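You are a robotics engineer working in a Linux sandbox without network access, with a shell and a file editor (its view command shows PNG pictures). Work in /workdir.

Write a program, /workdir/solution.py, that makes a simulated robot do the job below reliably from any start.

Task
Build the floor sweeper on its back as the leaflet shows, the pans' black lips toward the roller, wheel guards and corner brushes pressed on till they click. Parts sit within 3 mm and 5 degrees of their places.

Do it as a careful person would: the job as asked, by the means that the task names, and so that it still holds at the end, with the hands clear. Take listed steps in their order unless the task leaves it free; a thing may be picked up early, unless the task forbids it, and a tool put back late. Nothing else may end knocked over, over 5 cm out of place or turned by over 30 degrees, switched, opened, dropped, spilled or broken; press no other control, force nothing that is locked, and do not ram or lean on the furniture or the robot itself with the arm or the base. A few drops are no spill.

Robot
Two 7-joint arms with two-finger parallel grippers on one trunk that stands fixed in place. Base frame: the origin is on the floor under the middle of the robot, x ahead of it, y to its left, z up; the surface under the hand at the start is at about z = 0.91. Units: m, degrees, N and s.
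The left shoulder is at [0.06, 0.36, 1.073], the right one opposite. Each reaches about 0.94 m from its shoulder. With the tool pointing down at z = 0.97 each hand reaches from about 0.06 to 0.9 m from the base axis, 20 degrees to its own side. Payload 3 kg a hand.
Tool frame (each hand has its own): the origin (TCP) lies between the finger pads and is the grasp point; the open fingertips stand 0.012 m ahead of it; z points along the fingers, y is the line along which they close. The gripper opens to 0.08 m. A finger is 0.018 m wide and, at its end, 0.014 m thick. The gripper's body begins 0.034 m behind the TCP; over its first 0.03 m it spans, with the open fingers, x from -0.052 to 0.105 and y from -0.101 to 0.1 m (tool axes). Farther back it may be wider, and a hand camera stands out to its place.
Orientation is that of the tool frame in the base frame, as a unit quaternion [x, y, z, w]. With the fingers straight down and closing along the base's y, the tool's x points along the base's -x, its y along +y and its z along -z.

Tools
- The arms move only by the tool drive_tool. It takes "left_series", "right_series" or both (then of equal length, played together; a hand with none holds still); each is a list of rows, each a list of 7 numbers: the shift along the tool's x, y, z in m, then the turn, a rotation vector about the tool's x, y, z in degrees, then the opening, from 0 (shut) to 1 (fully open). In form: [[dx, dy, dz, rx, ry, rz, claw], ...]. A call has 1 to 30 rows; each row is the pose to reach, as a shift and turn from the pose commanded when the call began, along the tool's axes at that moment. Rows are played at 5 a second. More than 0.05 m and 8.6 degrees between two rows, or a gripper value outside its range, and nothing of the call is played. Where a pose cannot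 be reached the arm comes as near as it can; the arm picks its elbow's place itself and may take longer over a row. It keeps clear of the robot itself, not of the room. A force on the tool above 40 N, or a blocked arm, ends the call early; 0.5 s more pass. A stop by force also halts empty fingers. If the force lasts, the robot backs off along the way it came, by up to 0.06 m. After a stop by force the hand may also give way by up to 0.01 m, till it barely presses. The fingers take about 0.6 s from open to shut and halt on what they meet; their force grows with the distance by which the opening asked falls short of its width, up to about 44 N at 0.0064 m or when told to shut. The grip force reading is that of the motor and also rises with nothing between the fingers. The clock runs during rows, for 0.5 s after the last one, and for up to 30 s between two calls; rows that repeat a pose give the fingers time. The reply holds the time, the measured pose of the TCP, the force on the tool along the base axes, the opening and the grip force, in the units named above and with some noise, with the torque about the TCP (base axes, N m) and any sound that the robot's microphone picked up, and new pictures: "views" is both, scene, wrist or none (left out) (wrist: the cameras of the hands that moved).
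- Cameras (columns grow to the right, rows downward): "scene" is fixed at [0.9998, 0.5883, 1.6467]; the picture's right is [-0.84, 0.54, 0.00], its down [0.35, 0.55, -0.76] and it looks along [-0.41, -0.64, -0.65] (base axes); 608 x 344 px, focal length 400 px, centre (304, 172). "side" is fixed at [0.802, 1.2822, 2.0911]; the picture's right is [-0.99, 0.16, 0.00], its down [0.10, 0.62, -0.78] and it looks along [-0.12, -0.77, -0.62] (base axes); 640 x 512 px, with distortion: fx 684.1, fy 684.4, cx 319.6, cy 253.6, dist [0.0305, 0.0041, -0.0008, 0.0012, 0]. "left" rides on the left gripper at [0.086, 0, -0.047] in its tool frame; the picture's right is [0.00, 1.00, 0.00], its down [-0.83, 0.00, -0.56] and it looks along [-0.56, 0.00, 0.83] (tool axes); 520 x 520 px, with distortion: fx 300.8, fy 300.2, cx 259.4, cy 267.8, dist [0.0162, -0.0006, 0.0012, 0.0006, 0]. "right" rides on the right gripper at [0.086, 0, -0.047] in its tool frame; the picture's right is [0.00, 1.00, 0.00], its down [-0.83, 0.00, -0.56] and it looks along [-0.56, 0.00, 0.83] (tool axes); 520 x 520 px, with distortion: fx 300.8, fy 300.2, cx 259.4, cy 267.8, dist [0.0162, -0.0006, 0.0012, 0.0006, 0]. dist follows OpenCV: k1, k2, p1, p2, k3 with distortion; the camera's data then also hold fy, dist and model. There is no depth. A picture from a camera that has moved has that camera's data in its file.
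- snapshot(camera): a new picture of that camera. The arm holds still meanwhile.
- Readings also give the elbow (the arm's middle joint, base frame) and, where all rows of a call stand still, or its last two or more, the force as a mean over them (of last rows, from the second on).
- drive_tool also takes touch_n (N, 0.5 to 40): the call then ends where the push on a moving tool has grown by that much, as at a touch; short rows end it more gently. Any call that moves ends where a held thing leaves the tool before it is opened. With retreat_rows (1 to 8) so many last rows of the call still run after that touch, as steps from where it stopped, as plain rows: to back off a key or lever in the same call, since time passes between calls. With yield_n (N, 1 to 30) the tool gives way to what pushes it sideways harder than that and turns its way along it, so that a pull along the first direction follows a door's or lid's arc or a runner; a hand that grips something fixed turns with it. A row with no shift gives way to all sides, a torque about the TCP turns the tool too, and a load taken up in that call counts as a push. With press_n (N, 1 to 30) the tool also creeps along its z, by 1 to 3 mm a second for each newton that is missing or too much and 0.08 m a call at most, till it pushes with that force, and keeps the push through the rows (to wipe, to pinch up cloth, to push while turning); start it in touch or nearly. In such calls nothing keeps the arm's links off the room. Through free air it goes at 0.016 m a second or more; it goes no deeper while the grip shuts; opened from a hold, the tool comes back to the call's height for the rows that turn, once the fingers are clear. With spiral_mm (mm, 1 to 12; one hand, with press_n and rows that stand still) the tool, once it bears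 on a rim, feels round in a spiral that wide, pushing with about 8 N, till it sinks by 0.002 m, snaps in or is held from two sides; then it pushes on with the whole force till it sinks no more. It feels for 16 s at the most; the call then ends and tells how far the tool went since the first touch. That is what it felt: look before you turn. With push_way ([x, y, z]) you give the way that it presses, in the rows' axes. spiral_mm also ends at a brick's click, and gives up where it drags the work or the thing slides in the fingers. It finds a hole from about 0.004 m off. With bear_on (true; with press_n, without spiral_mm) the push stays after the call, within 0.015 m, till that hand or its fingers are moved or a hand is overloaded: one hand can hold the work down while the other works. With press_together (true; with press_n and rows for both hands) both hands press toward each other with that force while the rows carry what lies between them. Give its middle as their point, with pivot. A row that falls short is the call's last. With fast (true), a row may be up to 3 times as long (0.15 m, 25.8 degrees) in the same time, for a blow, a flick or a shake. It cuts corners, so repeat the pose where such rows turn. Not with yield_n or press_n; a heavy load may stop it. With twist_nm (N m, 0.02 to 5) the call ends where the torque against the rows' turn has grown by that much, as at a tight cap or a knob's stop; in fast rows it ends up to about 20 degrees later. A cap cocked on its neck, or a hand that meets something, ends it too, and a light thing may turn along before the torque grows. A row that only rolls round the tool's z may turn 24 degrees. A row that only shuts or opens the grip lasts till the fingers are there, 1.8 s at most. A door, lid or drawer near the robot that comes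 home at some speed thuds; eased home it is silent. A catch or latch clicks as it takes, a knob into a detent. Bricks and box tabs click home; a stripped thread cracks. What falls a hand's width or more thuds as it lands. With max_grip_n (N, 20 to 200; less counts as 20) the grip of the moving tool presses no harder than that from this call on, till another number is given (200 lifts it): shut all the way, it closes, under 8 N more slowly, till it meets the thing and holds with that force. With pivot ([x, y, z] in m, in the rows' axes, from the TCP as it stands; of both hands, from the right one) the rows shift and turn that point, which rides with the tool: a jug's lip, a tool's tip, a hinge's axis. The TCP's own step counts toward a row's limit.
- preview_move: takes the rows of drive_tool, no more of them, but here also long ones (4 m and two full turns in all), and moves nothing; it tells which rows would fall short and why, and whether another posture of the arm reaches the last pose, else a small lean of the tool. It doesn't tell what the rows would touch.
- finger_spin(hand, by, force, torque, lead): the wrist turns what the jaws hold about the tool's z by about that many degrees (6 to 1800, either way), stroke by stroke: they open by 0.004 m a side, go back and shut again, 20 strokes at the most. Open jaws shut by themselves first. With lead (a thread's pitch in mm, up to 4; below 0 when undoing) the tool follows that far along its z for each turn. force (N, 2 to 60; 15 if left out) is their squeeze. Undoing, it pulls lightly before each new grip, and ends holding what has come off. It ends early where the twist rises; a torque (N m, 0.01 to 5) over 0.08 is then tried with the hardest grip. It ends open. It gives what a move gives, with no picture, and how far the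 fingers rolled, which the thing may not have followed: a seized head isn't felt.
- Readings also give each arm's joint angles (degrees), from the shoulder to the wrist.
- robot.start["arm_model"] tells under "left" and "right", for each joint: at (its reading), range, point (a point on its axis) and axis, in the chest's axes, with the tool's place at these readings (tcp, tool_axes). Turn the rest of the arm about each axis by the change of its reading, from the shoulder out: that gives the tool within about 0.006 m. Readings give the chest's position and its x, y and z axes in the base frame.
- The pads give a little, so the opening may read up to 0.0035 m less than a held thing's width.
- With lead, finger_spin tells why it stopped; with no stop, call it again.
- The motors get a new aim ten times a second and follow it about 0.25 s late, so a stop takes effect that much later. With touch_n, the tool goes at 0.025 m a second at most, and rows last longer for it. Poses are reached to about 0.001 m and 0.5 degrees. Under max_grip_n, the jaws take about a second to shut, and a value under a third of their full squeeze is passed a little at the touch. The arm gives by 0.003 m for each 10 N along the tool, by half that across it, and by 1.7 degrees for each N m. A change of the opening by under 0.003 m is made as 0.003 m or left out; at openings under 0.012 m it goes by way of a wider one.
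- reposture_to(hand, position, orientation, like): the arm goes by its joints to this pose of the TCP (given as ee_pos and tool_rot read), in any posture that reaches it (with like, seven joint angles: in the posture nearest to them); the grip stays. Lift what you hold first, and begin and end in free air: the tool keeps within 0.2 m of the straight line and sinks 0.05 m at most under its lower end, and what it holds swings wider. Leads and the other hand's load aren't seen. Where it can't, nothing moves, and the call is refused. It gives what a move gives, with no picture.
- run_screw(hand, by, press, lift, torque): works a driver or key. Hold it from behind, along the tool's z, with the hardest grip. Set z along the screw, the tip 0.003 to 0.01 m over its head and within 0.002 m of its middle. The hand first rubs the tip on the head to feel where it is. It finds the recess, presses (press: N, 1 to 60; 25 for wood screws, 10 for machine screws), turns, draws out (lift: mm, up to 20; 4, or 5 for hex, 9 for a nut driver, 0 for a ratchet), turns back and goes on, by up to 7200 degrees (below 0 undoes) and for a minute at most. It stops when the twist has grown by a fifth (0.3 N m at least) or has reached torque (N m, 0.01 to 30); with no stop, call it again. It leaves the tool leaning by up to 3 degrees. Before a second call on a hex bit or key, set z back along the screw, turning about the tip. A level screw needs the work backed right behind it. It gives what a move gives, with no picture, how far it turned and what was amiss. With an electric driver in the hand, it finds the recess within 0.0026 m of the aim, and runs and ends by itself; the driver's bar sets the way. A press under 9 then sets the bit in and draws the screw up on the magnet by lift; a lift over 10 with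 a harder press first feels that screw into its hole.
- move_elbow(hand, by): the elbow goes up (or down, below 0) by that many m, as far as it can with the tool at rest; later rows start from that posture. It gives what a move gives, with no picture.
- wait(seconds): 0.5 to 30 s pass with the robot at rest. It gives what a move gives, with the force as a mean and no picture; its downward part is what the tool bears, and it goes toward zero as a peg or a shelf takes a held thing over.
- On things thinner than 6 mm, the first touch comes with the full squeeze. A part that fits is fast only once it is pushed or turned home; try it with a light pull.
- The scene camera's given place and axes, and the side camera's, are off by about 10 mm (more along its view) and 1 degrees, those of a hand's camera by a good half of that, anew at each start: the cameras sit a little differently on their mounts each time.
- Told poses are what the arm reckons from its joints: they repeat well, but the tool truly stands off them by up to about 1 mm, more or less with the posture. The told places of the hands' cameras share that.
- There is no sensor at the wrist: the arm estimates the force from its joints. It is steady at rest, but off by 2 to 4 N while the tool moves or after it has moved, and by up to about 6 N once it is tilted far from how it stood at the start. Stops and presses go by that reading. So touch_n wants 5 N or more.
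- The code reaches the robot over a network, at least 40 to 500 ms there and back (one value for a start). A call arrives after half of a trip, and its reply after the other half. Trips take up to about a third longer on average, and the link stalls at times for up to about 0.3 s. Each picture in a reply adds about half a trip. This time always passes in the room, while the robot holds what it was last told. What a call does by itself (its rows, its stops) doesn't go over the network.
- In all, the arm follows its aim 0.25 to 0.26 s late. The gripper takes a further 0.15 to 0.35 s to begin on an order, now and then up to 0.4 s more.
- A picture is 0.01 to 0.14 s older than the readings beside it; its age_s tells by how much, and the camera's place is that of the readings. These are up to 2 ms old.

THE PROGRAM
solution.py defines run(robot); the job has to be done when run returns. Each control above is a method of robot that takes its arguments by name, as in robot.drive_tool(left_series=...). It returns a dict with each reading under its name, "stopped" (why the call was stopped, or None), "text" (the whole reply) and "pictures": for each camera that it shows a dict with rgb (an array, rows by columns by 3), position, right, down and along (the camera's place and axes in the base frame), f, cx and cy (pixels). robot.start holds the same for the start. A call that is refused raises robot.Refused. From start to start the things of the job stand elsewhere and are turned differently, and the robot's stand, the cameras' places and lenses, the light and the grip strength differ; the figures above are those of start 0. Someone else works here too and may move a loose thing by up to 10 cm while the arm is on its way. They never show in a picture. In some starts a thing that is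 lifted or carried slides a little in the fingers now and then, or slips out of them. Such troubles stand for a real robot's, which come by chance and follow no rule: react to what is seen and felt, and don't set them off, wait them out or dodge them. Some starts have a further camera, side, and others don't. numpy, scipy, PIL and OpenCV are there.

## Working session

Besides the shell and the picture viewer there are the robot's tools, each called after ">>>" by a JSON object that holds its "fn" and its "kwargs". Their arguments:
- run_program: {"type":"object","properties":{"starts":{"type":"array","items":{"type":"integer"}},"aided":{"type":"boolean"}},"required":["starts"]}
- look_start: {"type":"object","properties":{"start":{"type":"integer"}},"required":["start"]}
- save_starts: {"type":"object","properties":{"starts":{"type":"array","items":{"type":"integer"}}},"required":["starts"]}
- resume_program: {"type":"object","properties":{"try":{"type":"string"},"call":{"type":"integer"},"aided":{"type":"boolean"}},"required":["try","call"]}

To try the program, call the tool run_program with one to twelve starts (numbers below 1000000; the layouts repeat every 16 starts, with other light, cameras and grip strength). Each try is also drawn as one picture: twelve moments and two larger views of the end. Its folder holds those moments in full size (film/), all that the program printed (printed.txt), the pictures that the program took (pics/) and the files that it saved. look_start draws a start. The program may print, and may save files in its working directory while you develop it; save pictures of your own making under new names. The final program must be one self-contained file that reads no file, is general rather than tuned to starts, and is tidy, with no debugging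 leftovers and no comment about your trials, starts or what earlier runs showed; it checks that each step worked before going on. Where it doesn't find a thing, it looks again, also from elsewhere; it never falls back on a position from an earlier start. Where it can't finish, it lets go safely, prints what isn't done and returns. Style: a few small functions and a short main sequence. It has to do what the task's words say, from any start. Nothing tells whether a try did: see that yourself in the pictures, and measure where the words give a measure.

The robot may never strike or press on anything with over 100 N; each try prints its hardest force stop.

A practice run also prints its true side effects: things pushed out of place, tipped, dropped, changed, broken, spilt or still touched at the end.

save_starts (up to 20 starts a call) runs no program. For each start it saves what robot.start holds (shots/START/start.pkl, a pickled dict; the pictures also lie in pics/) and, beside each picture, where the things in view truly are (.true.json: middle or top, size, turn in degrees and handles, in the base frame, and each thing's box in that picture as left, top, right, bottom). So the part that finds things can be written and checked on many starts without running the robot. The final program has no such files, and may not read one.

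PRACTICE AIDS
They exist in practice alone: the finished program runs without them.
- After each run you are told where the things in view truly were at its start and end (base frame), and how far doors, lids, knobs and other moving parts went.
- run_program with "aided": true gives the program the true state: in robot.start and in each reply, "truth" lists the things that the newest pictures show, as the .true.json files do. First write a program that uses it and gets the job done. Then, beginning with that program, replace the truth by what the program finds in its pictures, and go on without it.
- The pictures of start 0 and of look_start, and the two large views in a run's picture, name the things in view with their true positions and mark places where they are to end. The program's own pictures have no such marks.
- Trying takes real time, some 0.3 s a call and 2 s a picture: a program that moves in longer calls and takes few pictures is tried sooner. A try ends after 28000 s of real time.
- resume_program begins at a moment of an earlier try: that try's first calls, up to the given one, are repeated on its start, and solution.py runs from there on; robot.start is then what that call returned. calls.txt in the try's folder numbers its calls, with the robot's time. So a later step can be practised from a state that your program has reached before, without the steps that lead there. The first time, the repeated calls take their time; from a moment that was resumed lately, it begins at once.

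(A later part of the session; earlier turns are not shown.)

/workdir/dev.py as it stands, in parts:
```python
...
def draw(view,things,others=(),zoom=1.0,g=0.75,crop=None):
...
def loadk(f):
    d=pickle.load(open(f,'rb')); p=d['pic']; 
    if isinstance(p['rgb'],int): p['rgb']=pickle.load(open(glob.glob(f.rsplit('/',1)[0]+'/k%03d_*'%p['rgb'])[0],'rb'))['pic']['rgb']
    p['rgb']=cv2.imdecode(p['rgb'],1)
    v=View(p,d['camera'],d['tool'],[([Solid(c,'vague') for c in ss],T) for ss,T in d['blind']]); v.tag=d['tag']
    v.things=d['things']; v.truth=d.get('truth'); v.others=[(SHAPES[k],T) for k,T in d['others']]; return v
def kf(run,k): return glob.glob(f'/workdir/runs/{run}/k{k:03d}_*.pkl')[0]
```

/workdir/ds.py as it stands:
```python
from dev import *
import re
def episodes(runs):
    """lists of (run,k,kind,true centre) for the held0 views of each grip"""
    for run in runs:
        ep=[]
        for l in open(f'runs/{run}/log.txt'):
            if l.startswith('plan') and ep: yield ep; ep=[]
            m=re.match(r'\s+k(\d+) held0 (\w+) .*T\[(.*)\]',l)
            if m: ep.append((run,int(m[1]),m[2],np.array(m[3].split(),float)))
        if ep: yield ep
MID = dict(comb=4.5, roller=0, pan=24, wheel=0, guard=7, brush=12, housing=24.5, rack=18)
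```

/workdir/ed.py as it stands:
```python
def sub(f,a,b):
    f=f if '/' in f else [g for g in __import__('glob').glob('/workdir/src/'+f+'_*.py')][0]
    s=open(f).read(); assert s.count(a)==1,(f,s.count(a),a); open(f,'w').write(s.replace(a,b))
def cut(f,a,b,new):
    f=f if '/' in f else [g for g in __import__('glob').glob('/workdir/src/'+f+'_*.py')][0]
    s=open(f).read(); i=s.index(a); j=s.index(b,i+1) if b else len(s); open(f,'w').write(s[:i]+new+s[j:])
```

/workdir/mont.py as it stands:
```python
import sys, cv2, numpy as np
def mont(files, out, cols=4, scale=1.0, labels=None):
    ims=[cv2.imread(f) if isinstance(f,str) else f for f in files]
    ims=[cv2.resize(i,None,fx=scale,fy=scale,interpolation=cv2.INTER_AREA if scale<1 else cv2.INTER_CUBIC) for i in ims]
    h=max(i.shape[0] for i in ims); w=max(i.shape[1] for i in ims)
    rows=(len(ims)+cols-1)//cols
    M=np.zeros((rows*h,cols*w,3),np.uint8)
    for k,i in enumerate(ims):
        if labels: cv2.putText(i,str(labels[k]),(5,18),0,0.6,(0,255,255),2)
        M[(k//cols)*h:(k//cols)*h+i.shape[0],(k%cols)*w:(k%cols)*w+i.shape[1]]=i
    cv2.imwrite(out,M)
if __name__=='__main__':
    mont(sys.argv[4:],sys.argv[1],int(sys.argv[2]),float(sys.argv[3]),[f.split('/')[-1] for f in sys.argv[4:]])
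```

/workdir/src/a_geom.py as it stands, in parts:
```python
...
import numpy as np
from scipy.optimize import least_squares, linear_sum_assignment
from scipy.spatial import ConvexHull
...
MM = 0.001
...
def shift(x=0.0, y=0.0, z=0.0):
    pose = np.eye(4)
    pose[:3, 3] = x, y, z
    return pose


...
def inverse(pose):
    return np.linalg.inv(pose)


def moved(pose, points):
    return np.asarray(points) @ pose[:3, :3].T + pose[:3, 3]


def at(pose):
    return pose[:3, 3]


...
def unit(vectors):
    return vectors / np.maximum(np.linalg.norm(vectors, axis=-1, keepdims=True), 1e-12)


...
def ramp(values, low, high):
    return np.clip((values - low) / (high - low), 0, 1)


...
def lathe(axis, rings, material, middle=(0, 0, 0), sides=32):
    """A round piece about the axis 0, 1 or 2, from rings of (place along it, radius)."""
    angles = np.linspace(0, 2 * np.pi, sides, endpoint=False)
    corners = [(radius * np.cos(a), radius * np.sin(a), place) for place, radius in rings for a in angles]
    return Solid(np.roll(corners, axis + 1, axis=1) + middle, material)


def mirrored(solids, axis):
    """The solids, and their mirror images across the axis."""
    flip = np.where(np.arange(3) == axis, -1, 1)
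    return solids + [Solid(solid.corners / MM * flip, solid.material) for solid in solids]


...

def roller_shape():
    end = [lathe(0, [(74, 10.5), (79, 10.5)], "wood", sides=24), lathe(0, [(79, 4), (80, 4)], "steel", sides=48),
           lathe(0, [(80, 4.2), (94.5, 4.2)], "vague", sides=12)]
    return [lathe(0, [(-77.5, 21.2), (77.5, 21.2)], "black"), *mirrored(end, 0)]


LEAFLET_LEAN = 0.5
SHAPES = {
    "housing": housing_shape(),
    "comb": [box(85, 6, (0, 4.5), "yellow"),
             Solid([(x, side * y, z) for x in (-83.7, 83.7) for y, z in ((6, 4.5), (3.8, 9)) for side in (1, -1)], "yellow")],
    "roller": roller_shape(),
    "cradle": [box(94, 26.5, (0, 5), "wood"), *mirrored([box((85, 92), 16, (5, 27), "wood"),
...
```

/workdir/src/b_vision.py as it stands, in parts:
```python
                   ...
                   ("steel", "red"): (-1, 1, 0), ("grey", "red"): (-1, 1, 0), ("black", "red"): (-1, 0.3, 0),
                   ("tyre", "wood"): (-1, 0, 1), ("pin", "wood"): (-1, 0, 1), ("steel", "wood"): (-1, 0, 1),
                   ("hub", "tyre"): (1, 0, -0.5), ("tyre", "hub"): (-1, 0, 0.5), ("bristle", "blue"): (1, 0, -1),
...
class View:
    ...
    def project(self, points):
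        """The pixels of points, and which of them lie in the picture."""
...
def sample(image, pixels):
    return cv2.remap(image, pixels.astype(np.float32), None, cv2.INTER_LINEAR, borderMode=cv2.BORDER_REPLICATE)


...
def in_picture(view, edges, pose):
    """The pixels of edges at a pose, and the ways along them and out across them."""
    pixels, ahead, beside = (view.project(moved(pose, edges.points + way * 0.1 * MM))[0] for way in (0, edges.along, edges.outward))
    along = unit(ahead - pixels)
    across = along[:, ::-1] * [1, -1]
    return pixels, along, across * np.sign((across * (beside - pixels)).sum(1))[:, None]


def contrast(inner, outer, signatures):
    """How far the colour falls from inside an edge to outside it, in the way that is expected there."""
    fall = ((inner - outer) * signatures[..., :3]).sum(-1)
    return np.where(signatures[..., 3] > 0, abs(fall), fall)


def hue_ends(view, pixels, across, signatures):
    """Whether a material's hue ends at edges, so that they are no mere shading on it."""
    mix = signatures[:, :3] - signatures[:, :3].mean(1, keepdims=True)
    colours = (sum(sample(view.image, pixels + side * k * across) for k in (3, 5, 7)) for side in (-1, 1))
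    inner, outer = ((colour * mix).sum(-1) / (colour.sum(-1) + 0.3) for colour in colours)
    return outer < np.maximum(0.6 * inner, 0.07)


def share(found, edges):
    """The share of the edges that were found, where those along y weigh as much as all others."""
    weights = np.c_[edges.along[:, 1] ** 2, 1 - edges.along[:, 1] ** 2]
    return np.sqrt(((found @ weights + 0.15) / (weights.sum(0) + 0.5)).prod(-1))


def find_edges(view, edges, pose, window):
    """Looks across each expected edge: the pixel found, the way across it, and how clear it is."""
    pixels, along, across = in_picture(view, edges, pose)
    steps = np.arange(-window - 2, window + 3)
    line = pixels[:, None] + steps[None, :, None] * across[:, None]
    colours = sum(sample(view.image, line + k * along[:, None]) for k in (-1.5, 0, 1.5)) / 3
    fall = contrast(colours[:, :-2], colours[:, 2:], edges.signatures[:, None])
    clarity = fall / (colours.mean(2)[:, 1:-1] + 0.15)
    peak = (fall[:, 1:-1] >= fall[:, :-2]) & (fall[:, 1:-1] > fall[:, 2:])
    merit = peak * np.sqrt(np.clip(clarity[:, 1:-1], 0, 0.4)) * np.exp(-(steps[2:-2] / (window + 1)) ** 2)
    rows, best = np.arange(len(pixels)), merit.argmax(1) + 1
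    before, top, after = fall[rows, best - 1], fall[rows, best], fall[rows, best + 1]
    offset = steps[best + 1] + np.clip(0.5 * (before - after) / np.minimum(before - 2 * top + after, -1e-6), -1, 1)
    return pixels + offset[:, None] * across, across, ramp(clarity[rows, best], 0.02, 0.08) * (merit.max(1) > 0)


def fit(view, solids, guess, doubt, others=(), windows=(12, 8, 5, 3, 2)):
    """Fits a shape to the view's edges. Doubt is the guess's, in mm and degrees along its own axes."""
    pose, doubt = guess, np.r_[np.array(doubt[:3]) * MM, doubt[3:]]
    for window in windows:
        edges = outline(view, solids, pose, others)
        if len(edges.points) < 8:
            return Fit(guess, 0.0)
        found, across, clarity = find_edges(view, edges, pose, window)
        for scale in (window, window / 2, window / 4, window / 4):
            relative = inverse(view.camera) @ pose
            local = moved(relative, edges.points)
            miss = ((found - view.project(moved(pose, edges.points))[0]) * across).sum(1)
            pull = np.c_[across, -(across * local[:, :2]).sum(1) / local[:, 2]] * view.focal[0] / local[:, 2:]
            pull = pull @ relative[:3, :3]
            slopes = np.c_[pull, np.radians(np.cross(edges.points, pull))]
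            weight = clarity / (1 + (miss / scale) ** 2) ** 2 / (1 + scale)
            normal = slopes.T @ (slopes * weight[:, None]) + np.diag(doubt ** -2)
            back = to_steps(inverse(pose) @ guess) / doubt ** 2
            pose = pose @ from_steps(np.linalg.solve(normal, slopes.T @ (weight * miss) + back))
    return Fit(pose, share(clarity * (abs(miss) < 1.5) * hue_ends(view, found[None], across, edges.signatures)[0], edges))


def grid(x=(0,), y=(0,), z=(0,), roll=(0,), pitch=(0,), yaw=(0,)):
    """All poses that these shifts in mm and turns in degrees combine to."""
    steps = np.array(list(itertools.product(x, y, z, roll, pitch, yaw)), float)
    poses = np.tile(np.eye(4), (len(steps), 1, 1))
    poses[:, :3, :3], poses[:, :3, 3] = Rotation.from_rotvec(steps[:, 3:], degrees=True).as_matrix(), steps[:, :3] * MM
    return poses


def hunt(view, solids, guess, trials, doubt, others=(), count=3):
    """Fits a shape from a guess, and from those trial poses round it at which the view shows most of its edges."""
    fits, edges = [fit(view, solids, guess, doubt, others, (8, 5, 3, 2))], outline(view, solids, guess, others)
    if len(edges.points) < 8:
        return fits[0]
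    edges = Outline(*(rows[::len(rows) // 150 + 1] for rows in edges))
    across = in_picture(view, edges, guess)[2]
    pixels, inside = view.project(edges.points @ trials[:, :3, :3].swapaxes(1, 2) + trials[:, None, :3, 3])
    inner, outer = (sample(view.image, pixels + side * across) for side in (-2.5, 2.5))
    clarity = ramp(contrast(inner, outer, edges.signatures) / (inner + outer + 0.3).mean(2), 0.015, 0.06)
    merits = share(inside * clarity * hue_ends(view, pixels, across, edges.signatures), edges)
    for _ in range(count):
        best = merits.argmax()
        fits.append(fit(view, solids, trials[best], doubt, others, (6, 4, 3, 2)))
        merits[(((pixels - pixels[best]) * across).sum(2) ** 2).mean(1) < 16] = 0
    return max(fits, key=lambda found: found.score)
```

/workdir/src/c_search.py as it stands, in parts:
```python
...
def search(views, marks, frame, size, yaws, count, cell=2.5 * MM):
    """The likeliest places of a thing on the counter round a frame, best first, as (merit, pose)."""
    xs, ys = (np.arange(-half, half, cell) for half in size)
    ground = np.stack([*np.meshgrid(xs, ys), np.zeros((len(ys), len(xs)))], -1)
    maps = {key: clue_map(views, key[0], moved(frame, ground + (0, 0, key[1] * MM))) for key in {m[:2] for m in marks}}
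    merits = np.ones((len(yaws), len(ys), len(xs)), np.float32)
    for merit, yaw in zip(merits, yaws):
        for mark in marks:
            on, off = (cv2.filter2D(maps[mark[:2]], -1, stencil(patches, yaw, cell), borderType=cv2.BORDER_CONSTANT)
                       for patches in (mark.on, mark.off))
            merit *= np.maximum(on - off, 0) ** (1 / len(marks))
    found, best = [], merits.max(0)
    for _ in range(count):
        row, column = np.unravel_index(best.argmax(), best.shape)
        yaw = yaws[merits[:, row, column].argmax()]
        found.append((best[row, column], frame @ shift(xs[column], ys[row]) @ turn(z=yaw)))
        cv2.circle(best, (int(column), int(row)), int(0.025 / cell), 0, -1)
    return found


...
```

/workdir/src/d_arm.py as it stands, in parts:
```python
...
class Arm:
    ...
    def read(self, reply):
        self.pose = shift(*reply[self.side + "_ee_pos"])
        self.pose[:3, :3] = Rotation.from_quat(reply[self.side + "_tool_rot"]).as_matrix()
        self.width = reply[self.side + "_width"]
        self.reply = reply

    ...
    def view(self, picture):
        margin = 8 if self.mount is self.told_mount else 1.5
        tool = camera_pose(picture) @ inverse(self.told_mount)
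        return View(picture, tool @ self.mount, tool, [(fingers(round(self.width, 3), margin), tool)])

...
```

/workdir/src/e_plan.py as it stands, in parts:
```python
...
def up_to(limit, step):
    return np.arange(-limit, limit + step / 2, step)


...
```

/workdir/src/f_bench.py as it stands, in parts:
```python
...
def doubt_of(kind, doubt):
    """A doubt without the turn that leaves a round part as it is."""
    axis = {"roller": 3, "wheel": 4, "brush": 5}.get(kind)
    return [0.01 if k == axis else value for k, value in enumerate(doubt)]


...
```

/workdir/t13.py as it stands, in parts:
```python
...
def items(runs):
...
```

```bash
cd /workdir && python3 - <<'E'
from ed import *
cut('b','def hue_ends(','def share(','''def differ(inner, outer, signatures):
    """How surely the broad colours on the two sides of edges differ as expected, and not by shading alone."""
    mix = signatures[..., :3] - signatures[..., :3].mean(-1, keepdims=True)
    a, b = ((colour * mix).sum(-1) / (colour.sum(-1) + 0.3) for colour in (inner, outer))
    hue = ramp((a - b + 0.015) / (np.maximum(abs(a), abs(b)) + 0.015), 0.3, 0.5)
    return hue * ramp(contrast(inner, outer, signatures) / (inner + outer + 0.3).mean(-1), 0, 0.02)


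''')
cut('b','def find_edges(','def fit(','''def find_edges(view, edges, pose, window):
    """Looks across each expected edge: the pixel found, the way across it, and how clear it is."""
    pixels, along, across = in_picture(view, edges, pose)
    steps = np.arange(-window - 7, window + 8)
    line = pixels[:, None] + steps[None, :, None] * across[:, None]
    colours = sum(sample(view.image, line + k * along[:, None]) for k in (-1.5, 0, 1.5)) / 3
    broad, signatures = uniform_filter1d(colours, 5, axis=1), edges.signatures[:, None]
    fall = contrast(colours[:, 5:-7], colours[:, 7:-5], signatures)
    clarity = fall[:, 1:-1] / (colours[:, 7:-7].mean(2) + 0.15)
    clarity = np.clip(clarity, 0, 0.4) * (fall[:, 1:-1] >= np.maximum(fall[:, :-2], fall[:, 2:]))
    real = differ(broad[:, 3:-11], broad[:, 11:-3], signatures)
    rows, best = np.arange(len(pixels)), (real * np.sqrt(clarity) * np.exp(-(steps[7:-7] / (window + 1)) ** 2)).argmax(1)
    before, top, after = fall[rows, best], fall[rows, best + 1], fall[rows, best + 2]
    offset = best - window + np.clip(0.5 * (before - after) / np.minimum(before - 2 * top + after, -1e-6), -1, 1)
    return pixels + offset[:, None] * across, across, (real * ramp(clarity, 0.02, 0.08))[rows, best]


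''')
sub('b',' * hue_ends(view, found[None], across, edges.signatures)[0], edges))',', edges))')
cut('b','    inner, outer = (sample(view.image, pixels + side * across)','    for _ in range(count)','''    inner, outer = (sample(view.image, pixels + side * across) for side in (-3, 3))
    clarity = ramp(contrast(inner, outer, edges.signatures) / (inner + outer + 0.3).mean(2), 0.015, 0.06)
    merits = share(inside * clarity * differ(inner, outer, edges.signatures), edges)
''')
sub('a','from scipy.optimize','from scipy.ndimage import uniform_filter1d\nfrom scipy.optimize')
sub('b','''                   ("tyre", "wood")''','''                   ("yellow", "red"): (-0.5, 1, -0.5), ("wood", "red"): (-0.6, 1, -0.2), ("bristle", "red"): (-1, 1, 0),
                   ("black", "wood"): (-1, 0, 0.3), ("bristle", "black"): (0.33, 0.33, 0.33),
                   ("tyre", "wood")''')
E
export OMP_NUM_THREADS=1 OPENBLAS_NUM_THREADS=1; time python3 t13.py .
```

```text
find   housing n10 score min 0.46 p20 0.56 med 0.78 rms [1.5 0.8] worst 3@6.1:288 2@6.1:309 low 6.1:307 6.1:290
foll   housing n35 score min 0.47 p20 0.74 med 0.81 rms [0.9 0.9] worst 2@5.5:201 2@5.5:202 low 5.6:151
hold   brush   n27 score min 0.09 p20 0.60 med 0.66 rms [1.7 0.7] worst 4@5.6:154 3@6.1:240 low 5.6:154 6.1:247
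hold   comb    n16 score min 0.14 p20 0.43 med 0.82 rms [1.  1.2] worst 3@6.0:32 low 5.11:30 5.6:22
hold   guard   n26 score min 0.17 p20 0.54 med 0.70 rms [1.1 0.7] worst 3@5.6:127 low 5.6:127 5.8:117
hold   pan     n23 score min 0.45 p20 0.67 med 0.81 rms [0.9 0.9] worst 2@5.5:40 2@6.1:118 low 6.1:108 5.5:62
hold   roller  n16 score min 0.41 p20 0.44 med 0.57 rms [1.6 0.5] worst 3@5.6:32 3@5.3:37 low 6.1:68 6.1:64
hold   wheel   n30 score min 0.25 p20 0.72 med 0.78 rms [1.1 0.6] worst 3@5.5:135 3@5.5:128 low 6.1:156 6.1:167
locate brush   n18 score min 0.54 p20 0.71 med 0.78 rms [0.9 1. ] worst 3@5.6:143 2@5.5:204 low 5.6:153
locate comb    n 8 score min 0.85 p20 0.86 med 0.91 rms [0.8 0.6] worst low
locate guard   n13 score min 0.91 p20 0.98 med 1.00 rms [0.6 0.6] worst low
locate pan     n15 score min 0.72 p20 0.81 med 0.89 rms [1.  0.8] worst 3@5.3:65 2@5.3:59 low
locate roller  n17 score min 0.58 p20 0.64 med 0.67 rms [3.1 0.5] worst 7@6.1:79 6@6.1:85 low
locate wheel   n27 score min 0.58 p20 0.74 med 0.81 rms [1.1 0.7] worst 3@5.5:134 3@5.5:88 low
seat   brush   n15 score min 0.46 p20 0.54 med 0.60 rms [2.  1.1] worst 3@5.6:162 3@5.8:142 low 5.8:132 5.11:157
seat   comb    n 5 score min 0.83 p20 0.84 med 0.86 rms [0.6 0.4] worst low
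seat   guard   n12 score min 0.59 p20 0.67 med 0.69 rms [0.5 0.6] worst low
seat   pan     n11 score min 0.71 p20 0.71 med 0.76 rms [1.  1.1] worst 3@5.5:77 2@5.6:50 low
seat   roller  n 7 score min 0.45 p20 0.53 med 0.60 rms [2.6 0.6] worst 4@5.5:35 4@5.6:40 low 5.8:42 5.11:45
seat   wheel   n24 score min 0.44 p20 0.49 med 0.56 rms [0.7 0.8] worst 2@5.5:153 low 5.11:105 5.5:153
real	0m44.572s
user	1m23.245s
sys	0m4.029s
```

```bash
cd /workdir && cat > t14.py <<'E'
from dev import *
import sys,re
from ds import MID
# draws a thing at its true place: t14.py zoom run:k ...
ims=[];L=[]; zoom=float(sys.argv[1])
for a in sys.argv[2:]:
    run,k=a.split(':'); run='01%s_start%s'%tuple(run.split('.')); v=loadk(kf(run,int(k))); kind,P=v.things[0]
    T=np.array([re.search(r'T\[(.*)\]',l)[1] for l in open(f'runs/{run}/log.txt') if re.match(r'\s+k%s '%k,l)][0].split(),float)
    g=P@shift(*T*MM); f=fit(v,SHAPES[kind],g,doubt_of(kind,(1,1,.4,.3,.3,2)),v.others,(3,2))
    ims.append(draw(v,[(SHAPES[kind],f.pose)],v.others,zoom,g=.55,crop=520 if zoom>1 else None)); L.append('%s %.2f %s'%(a,f.score,(at(inverse(g)@f.pose)*1000).round(1)))
mont(ims,'v/a.png',3,1,L)
E
python3 t14.py 1 6.1:79 6.1:85 5.5:35 5.6:40 5.8:42 5.11:45 6.1:74 6.1:64 6.1:98
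```

```text
(no output)
```

View /workdir/v/a.png

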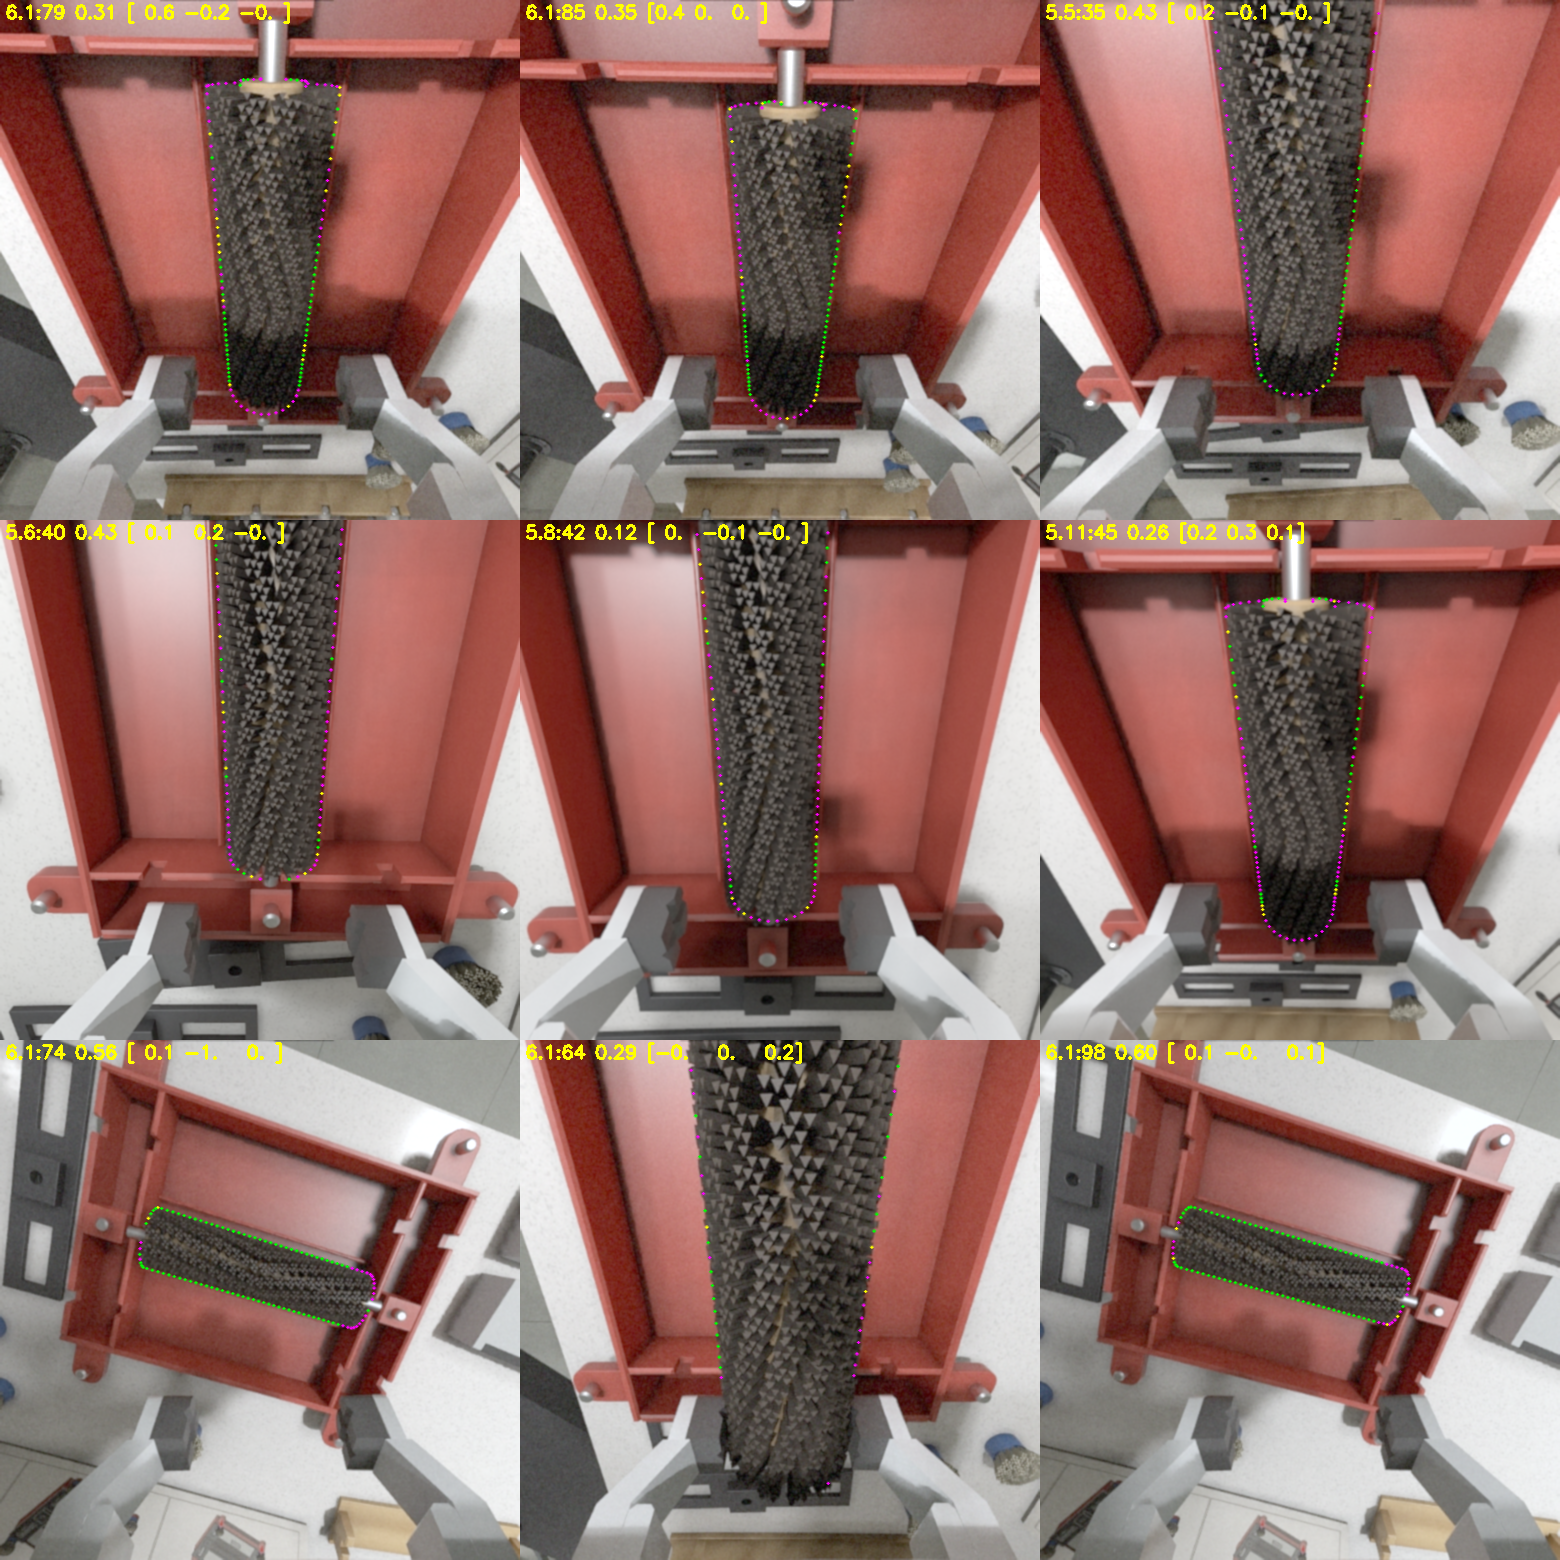

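```bash
cd /workdir && cat > t15.py <<'E'
from dev import *
import re,sys
from ds import MID
D=[]
for run in ['015_start3','015_start5','015_start6','015_start8','015_start11','016_start1']:
    for l in open(f'runs/{run}/log.txt'):
        m=re.match(r'\s+k(\d+) (pick|after|seat|locate) roller .*T\[(.*)\]',l)
        if m:
            v=loadk(kf(run,int(m[1]))); T=np.array(m[3].split(),float); P=v.things[0][1]@shift(*T[:2]*MM)
            if abs(T).max()>13: continue
            v.cl=('seat' if at(P)[2]>.9425 else 'rest')+('_over' if at(v.camera)[2]>1.1 else '_hover'); D.append((v,P))
def shape(r,L,e,vague):
    end=[lathe(0,[(74,10.5),(79,10.5)],"wood",sides=24),lathe(0,[(79,4),(e-1.5,4)],"vague",sides=12),lathe(0,[(e-1.5,3.9),(e,3.9)],"steel",sides=64)]
    if vague: end.append(lathe(0,[(L-6,r+.5),(L-2,r+.5)],"vague",sides=12))
    return [lathe(0,[(-L+4*vague,r),(L-4*vague,r)],"black"),*mirrored(end,0)]
rng=np.random.default_rng(0); G=grid(x=up_to(9,1),y=(-1,0,1))
for name,S in [('old',SHAPES['roller'])]+[(str(p),shape(*p)) for p in eval(sys.argv[1])]:
    R={}
    for v,P in D:
        g=P@shift(rng.uniform(-4,4)*MM); f=hunt(v,S,g,g@G,doubt_of('roller',(3,2,.4,.3,.3,2)),v.others); R.setdefault(v.cl,[]).append((f.score,at(inverse(P)@f.pose)[0]*1000))
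    print(name,*['| %s n%d %.2f rms %.1f max %.1f'%(k,len(x),np.median([a[0] for a in x]),np.sqrt(np.mean([a[1]**2 for a in x])),max(abs(a[1]) for a in x)) for k,x in sorted(R.items())],flush=True)
E
export OMP_NUM_THREADS=1; (python3 t15.py "[(21.2,77.5,94.5,0),(20.7,76,94.5,0),(20.7,76,95.5,0)]" > a.txt & python3 t15.py "[(20.7,76,93.5,0),(20.7,76,94.5,1),(20.3,75,94.5,0)]" >b.txt; wait); cat a.txt b.txt
```

```text
old | rest_hover n12 0.70 rms 1.9 max 3.7 | rest_over n1 0.62 rms 0.5 max 0.5 | seat_hover n9 0.64 rms 4.3 max 6.9 | seat_over n11 0.63 rms 1.9 max 3.5
(21.2, 77.5, 94.5, 0) | rest_hover n12 0.81 rms 1.3 max 2.5 | rest_over n1 0.62 rms 0.1 max 0.1 | seat_hover n9 0.70 rms 4.0 max 6.1 | seat_over n11 0.79 rms 1.6 max 4.3
(20.7, 76, 94.5, 0) | rest_hover n12 0.69 rms 1.0 max 2.1 | rest_over n1 0.62 rms 0.2 max 0.2 | seat_hover n9 0.56 rms 1.9 max 4.5 | seat_over n11 0.74 rms 1.6 max 4.3
(20.7, 76, 95.5, 0) | rest_hover n12 0.66 rms 1.7 max 3.4 | rest_over n1 0.63 rms 0.8 max 0.8 | seat_hover n9 0.54 rms 4.9 max 8.5 | seat_over n11 0.67 rms 2.4 max 5.3
old | rest_hover n12 0.70 rms 1.9 max 3.7 | rest_over n1 0.62 rms 0.5 max 0.5 | seat_hover n9 0.64 rms 4.3 max 6.9 | seat_over n11 0.63 rms 1.9 max 3.5
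(20.7, 76, 93.5, 0) | rest_hover n12 0.72 rms 1.0 max 1.6 | rest_over n1 0.70 rms 1.1 max 1.1 | seat_hover n9 0.53 rms 4.1 max 8.5 | seat_over n11 0.70 rms 1.4 max 3.3
(20.7, 76, 94.5, 1) | rest_hover n12 0.65 rms 3.4 max 7.6 | rest_over n1 0.67 rms 0.1 max 0.1 | seat_hover n9 0.68 rms 1.7 max 3.6 | seat_over n11 0.78 rms 1.7 max 4.3
(20.3, 75, 94.5, 0) | rest_hover n12 0.62 rms 2.0 max 5.9 | rest_over n1 0.62 rms 0.1 max 0.1 | seat_hover n9 0.57 rms 1.3 max 2.8 | seat_over n11 0.65 rms 1.4 max 4.3
```

```bash
cd /workdir && cat > t16.py <<'E'
exec(open('t15.py').read().split("rng=")[0])
S=shape(21,76.5,94,0); G=grid(x=up_to(9,1),y=(-1,0,1)); ims=[];L=[]
for v,P in D:
    if v.cl!='seat_over': continue
    f=hunt(v,S,P,P@G,doubt_of('roller',(3,2,.4,.3,.3,2)),v.others); e=at(inverse(P)@f.pose)[0]*1000
    im=draw(v,[(S,f.pose)],v.others,4,g=.55); 
    for s in(-1,1):
        c=np.clip((v.project(moved(P,[(s*.085,0,0)]))[0][0]*4).astype(int),130,2080-130); ims.append(np.ascontiguousarray(im[c[1]-130:c[1]+130,c[0]-130:c[0]+130])); L.append('%.2f %.1f'%(f.score,e))
mont(ims[:24],'v/a.png',6,1,L[:24])
E
python3 t16.py
```

```text
(no output)
```

View /workdir/v/a.png

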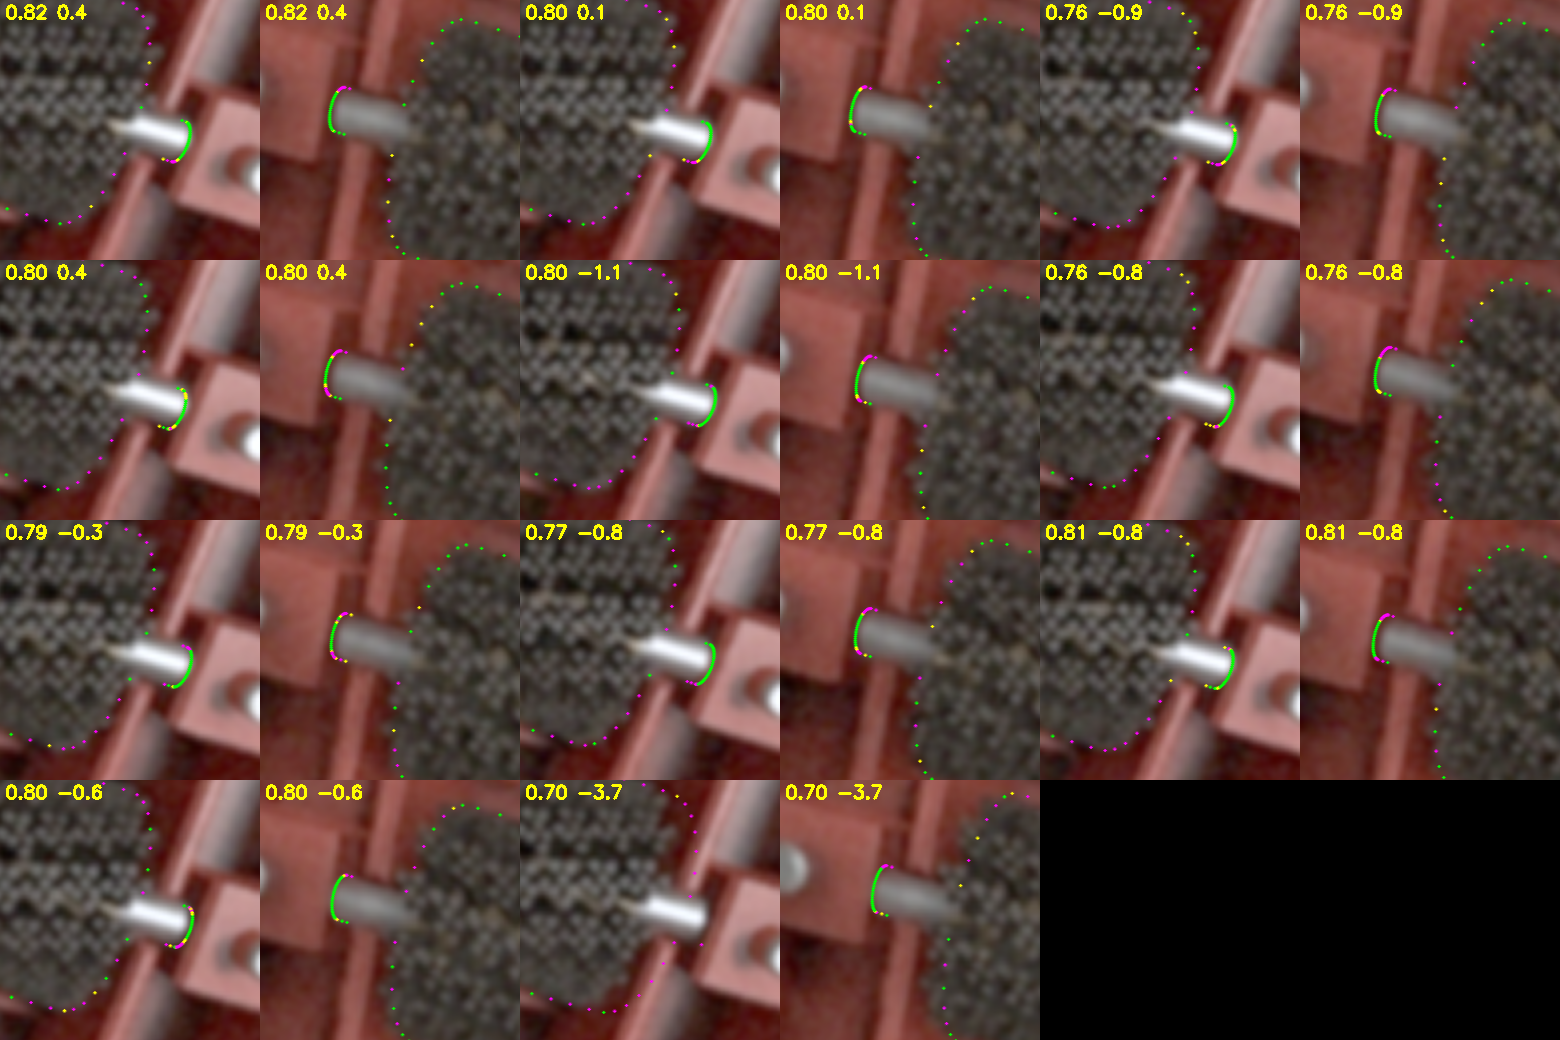

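```bash
cd /workdir && python3 - <<'E'
from ed import *
cut('a','def roller_shape','LEAFLET_LEAN =','''def roller_shape():
    end = [lathe(0, [(74, 10.5), (79, 10.5)], "wood", sides=24), lathe(0, [(79, 4), (92.5, 4)], "vague", sides=12),
           lathe(0, [(92.5, 3.9), (94, 3.9)], "steel", sides=64)]
    return [lathe(0, [(-76.5, 21), (76.5, 21)], "black"), *mirrored(end, 0)]


''')
E
cat > t17.py <<'E'
from dev import *
import re,sys
from ds import MID
def data(kind,runs=('015_start3','015_start5','015_start8','015_start11','015_start7','016_start1')):
  D=[]
  for run in runs:
    seen=set()
    for l in open(f'runs/{run}/log.txt'):
        m=re.match(r'\s+k(\d+) (pick|after|seat|locate|held0|hold) %s .*T\[(.*)\]'%kind,l)
        if m:
            v=loadk(kf(run,int(m[1]))); T=np.array(m[3].split(),float); key=tuple(at(v.camera).round(5))
            if abs(T).max()>4 or key in seen: continue
            seen.add(key); v.cl={'pick':'locate','after':'seat','held0':'hold'}.get(m[2],m[2]); P=v.things[0][1]
            P=P@shift(*T[:2]*MM); v.run=run; v.k=m[1]
            if v.cl=='locate' and kind=='brush': P=shift(*at(P)[:2],.91)
            D.append((v,P))
  return D
if __name__=='__main__':
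  D=data('brush'); S=SHAPES['brush']; ims=[];L=[]
  for cl in('locate','hold','seat'):
    for v,P in [d for d in D if d[0].cl==cl][::-1][::2 if cl!='hold' else 5][:5]:
        z=3 if cl!='hold' else 2; im=draw(v,[(S,P)],v.others,z,g=.6,crop=310); ims.append(im); L.append(v.run[2:]+' '+v.k)
  mont(ims,'v/a.png',5,1,L)
E
python3 t17.py
```

```text
(no output)
```

View /workdir/v/a.png

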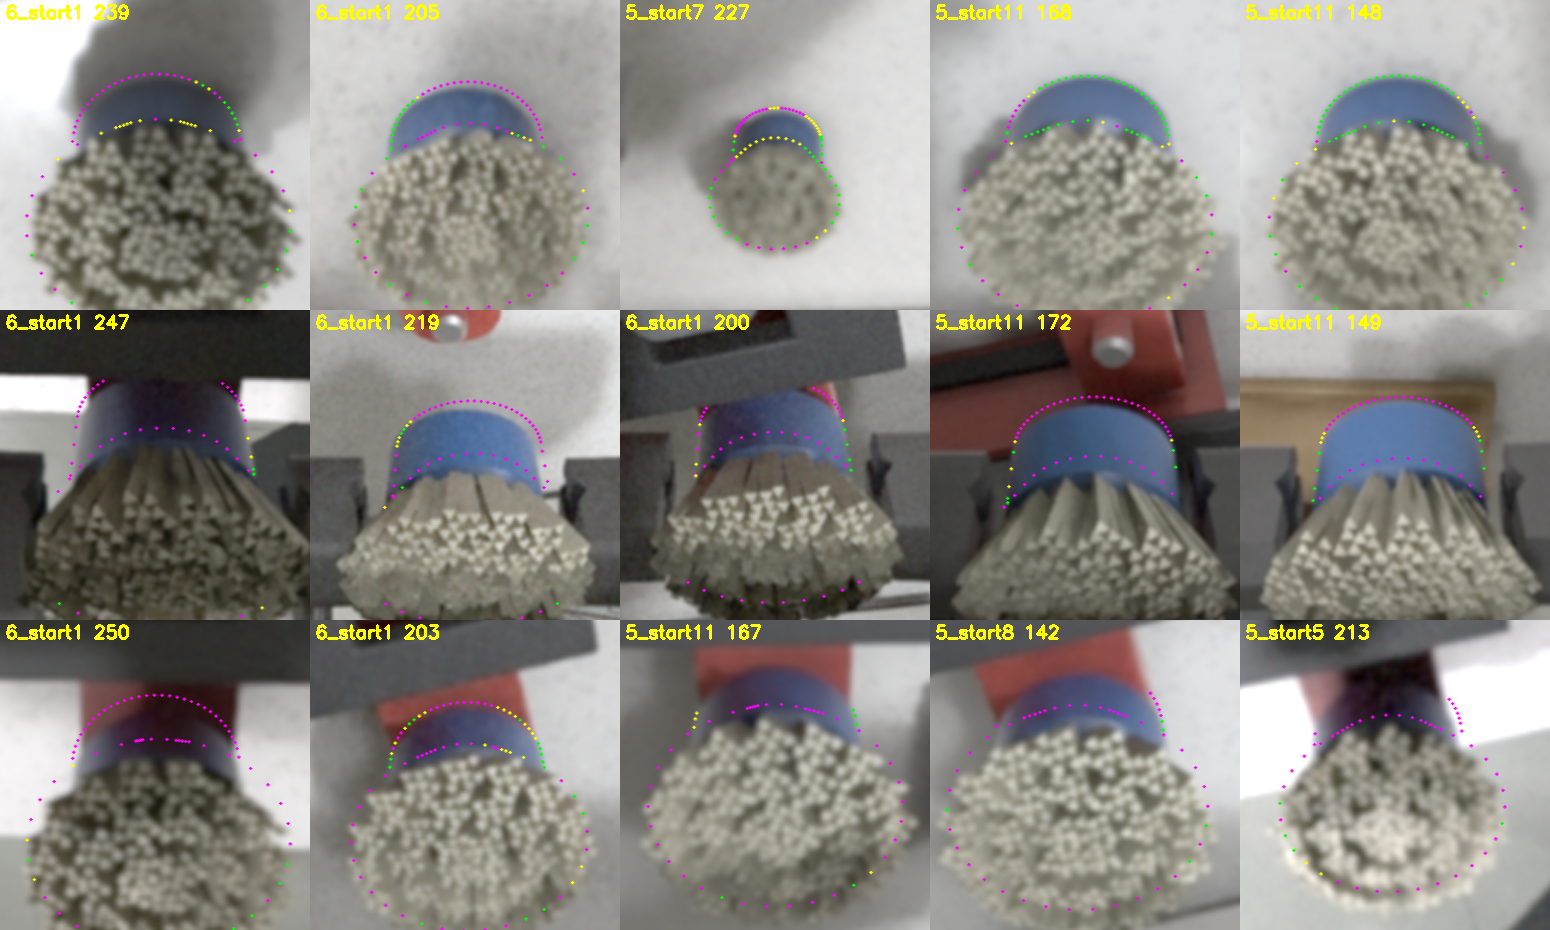

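```bash
cd /workdir && cat > t18.py <<'E'
from t17 import *
from multiprocessing import Pool
D=data('brush',('015_start3','015_start5','015_start8','015_start11','015_start7','016_start1','015_start6'))
D=[d for d in D if d[0].cl=='locate']+[d for d in D if d[0].cl=='hold'][::3]
def shape(p): return [lathe(2,[(0,p[0]-p[1]),(p[1]+.01,p[0]),(p[2],p[0])],"blue",sides=72),lathe(2,[(p[2],p[3]),(p[4],p[5]),(p[6],9)],"bristle")]
def ev(p):
    S=shape(p); o=[]
    for v,P in D:
        f=fit(v,S,P,(3,3,.3,.2,.2,.01),v.others,(5,3,2)); x=unit(v.tool[:3,0]*(1,1,0)); o.append((v.cl=='hold',f.score,(at(f.pose)-at(P))@x*1000))
    o=np.array(o); h=o[:,0]>0
    return o[:,1].mean(),o[~h,2].mean(),o[~h,2].std(),o[h,2].mean(),o[h,2].std()
if __name__=='__main__':
    p=np.array([13,0,9.5,11.2,21,18,23]); b=ev(p); print(len(D),np.round(b,2))
    with Pool(2) as pool:
      for it in range(2):
        for i,st in enumerate([.25,.5,.75,.5,.75,.5,1]):
            for rep in range(5):
                Q=[p+np.eye(7)[i]*st*d for d in(1,-1)]; Q=[q for q in Q if q[1]>=0]; R=pool.map(ev,Q); j=np.argmax([r[0] for r in R])
                if R[j][0]>b[0]+.002: p,b=Q[j],R[j]
                else: break
        print(p,np.round(b,2),flush=True)
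E
export OMP_NUM_THREADS=1; time python3 t18.py
cat > t19.py <<'E'
from dev import *
import re,sys,collections
from ds import MID
R=collections.defaultdict(list)
for run in sys.argv[1:]:
    for l in open(f'runs/{run}/log.txt'):
        m=re.match(r'\s+k(\d+) (pick|locate|place|foll) (\w+) ([\d.]+) .*T\[(.*)\]',l)
        if m and abs(T:=np.array(m[5].split(),float)).max()<4:
            d=pickle.load(open(kf(run,int(m[1])),'rb')); P=d['things'][0][1]; x=unit(d['tool'][:3,0]*(1,1,0)); e=-P[:3,:3]@T
            R[m[3]].append((e@x,e@np.cross((0,0,1),x),e[2]))
for k,v in R.items(): v=np.array(v); print(k,len(v),v.mean(0).round(2),v.std(0).round(2))
E
python3 t19.py 015_start3 015_start5 015_start8 015_start11 015_start7 016_start1 015_start6
```

```text
34 [ 0.72 -0.77  0.68 -1.    1.39]
[13.   0.   9.5 11.2 21.  18.  23. ] [ 0.72 -0.77  0.68 -1.    1.39]
[13.   0.   9.5 11.2 21.  18.  23. ] [ 0.72 -0.77  0.68 -1.    1.39]
comb 6 [ 0.01 -0.17  0.33] [0.58 0.37 0.47]
housing 133 [0.29 0.02 0.49] [0.99 0.82 0.5 ]
roller 17 [0.34 0.6  0.19] [1.06 1.58 0.38]
pan 17 [ 0.41 -0.   -0.35] [0.49 0.77 0.48]
wheel 31 [ 0.45 -0.3   0.22] [0.98 0.69 0.7 ]
guard 18 [-0.28  0.5   0.11] [0.65 0.6  0.46]
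brush 20 [-0.68 -0.03 -0.05] [0.83 0.74 1.02]
real	0m23.277s
user	0m36.087s
sys	0m0.978s
```

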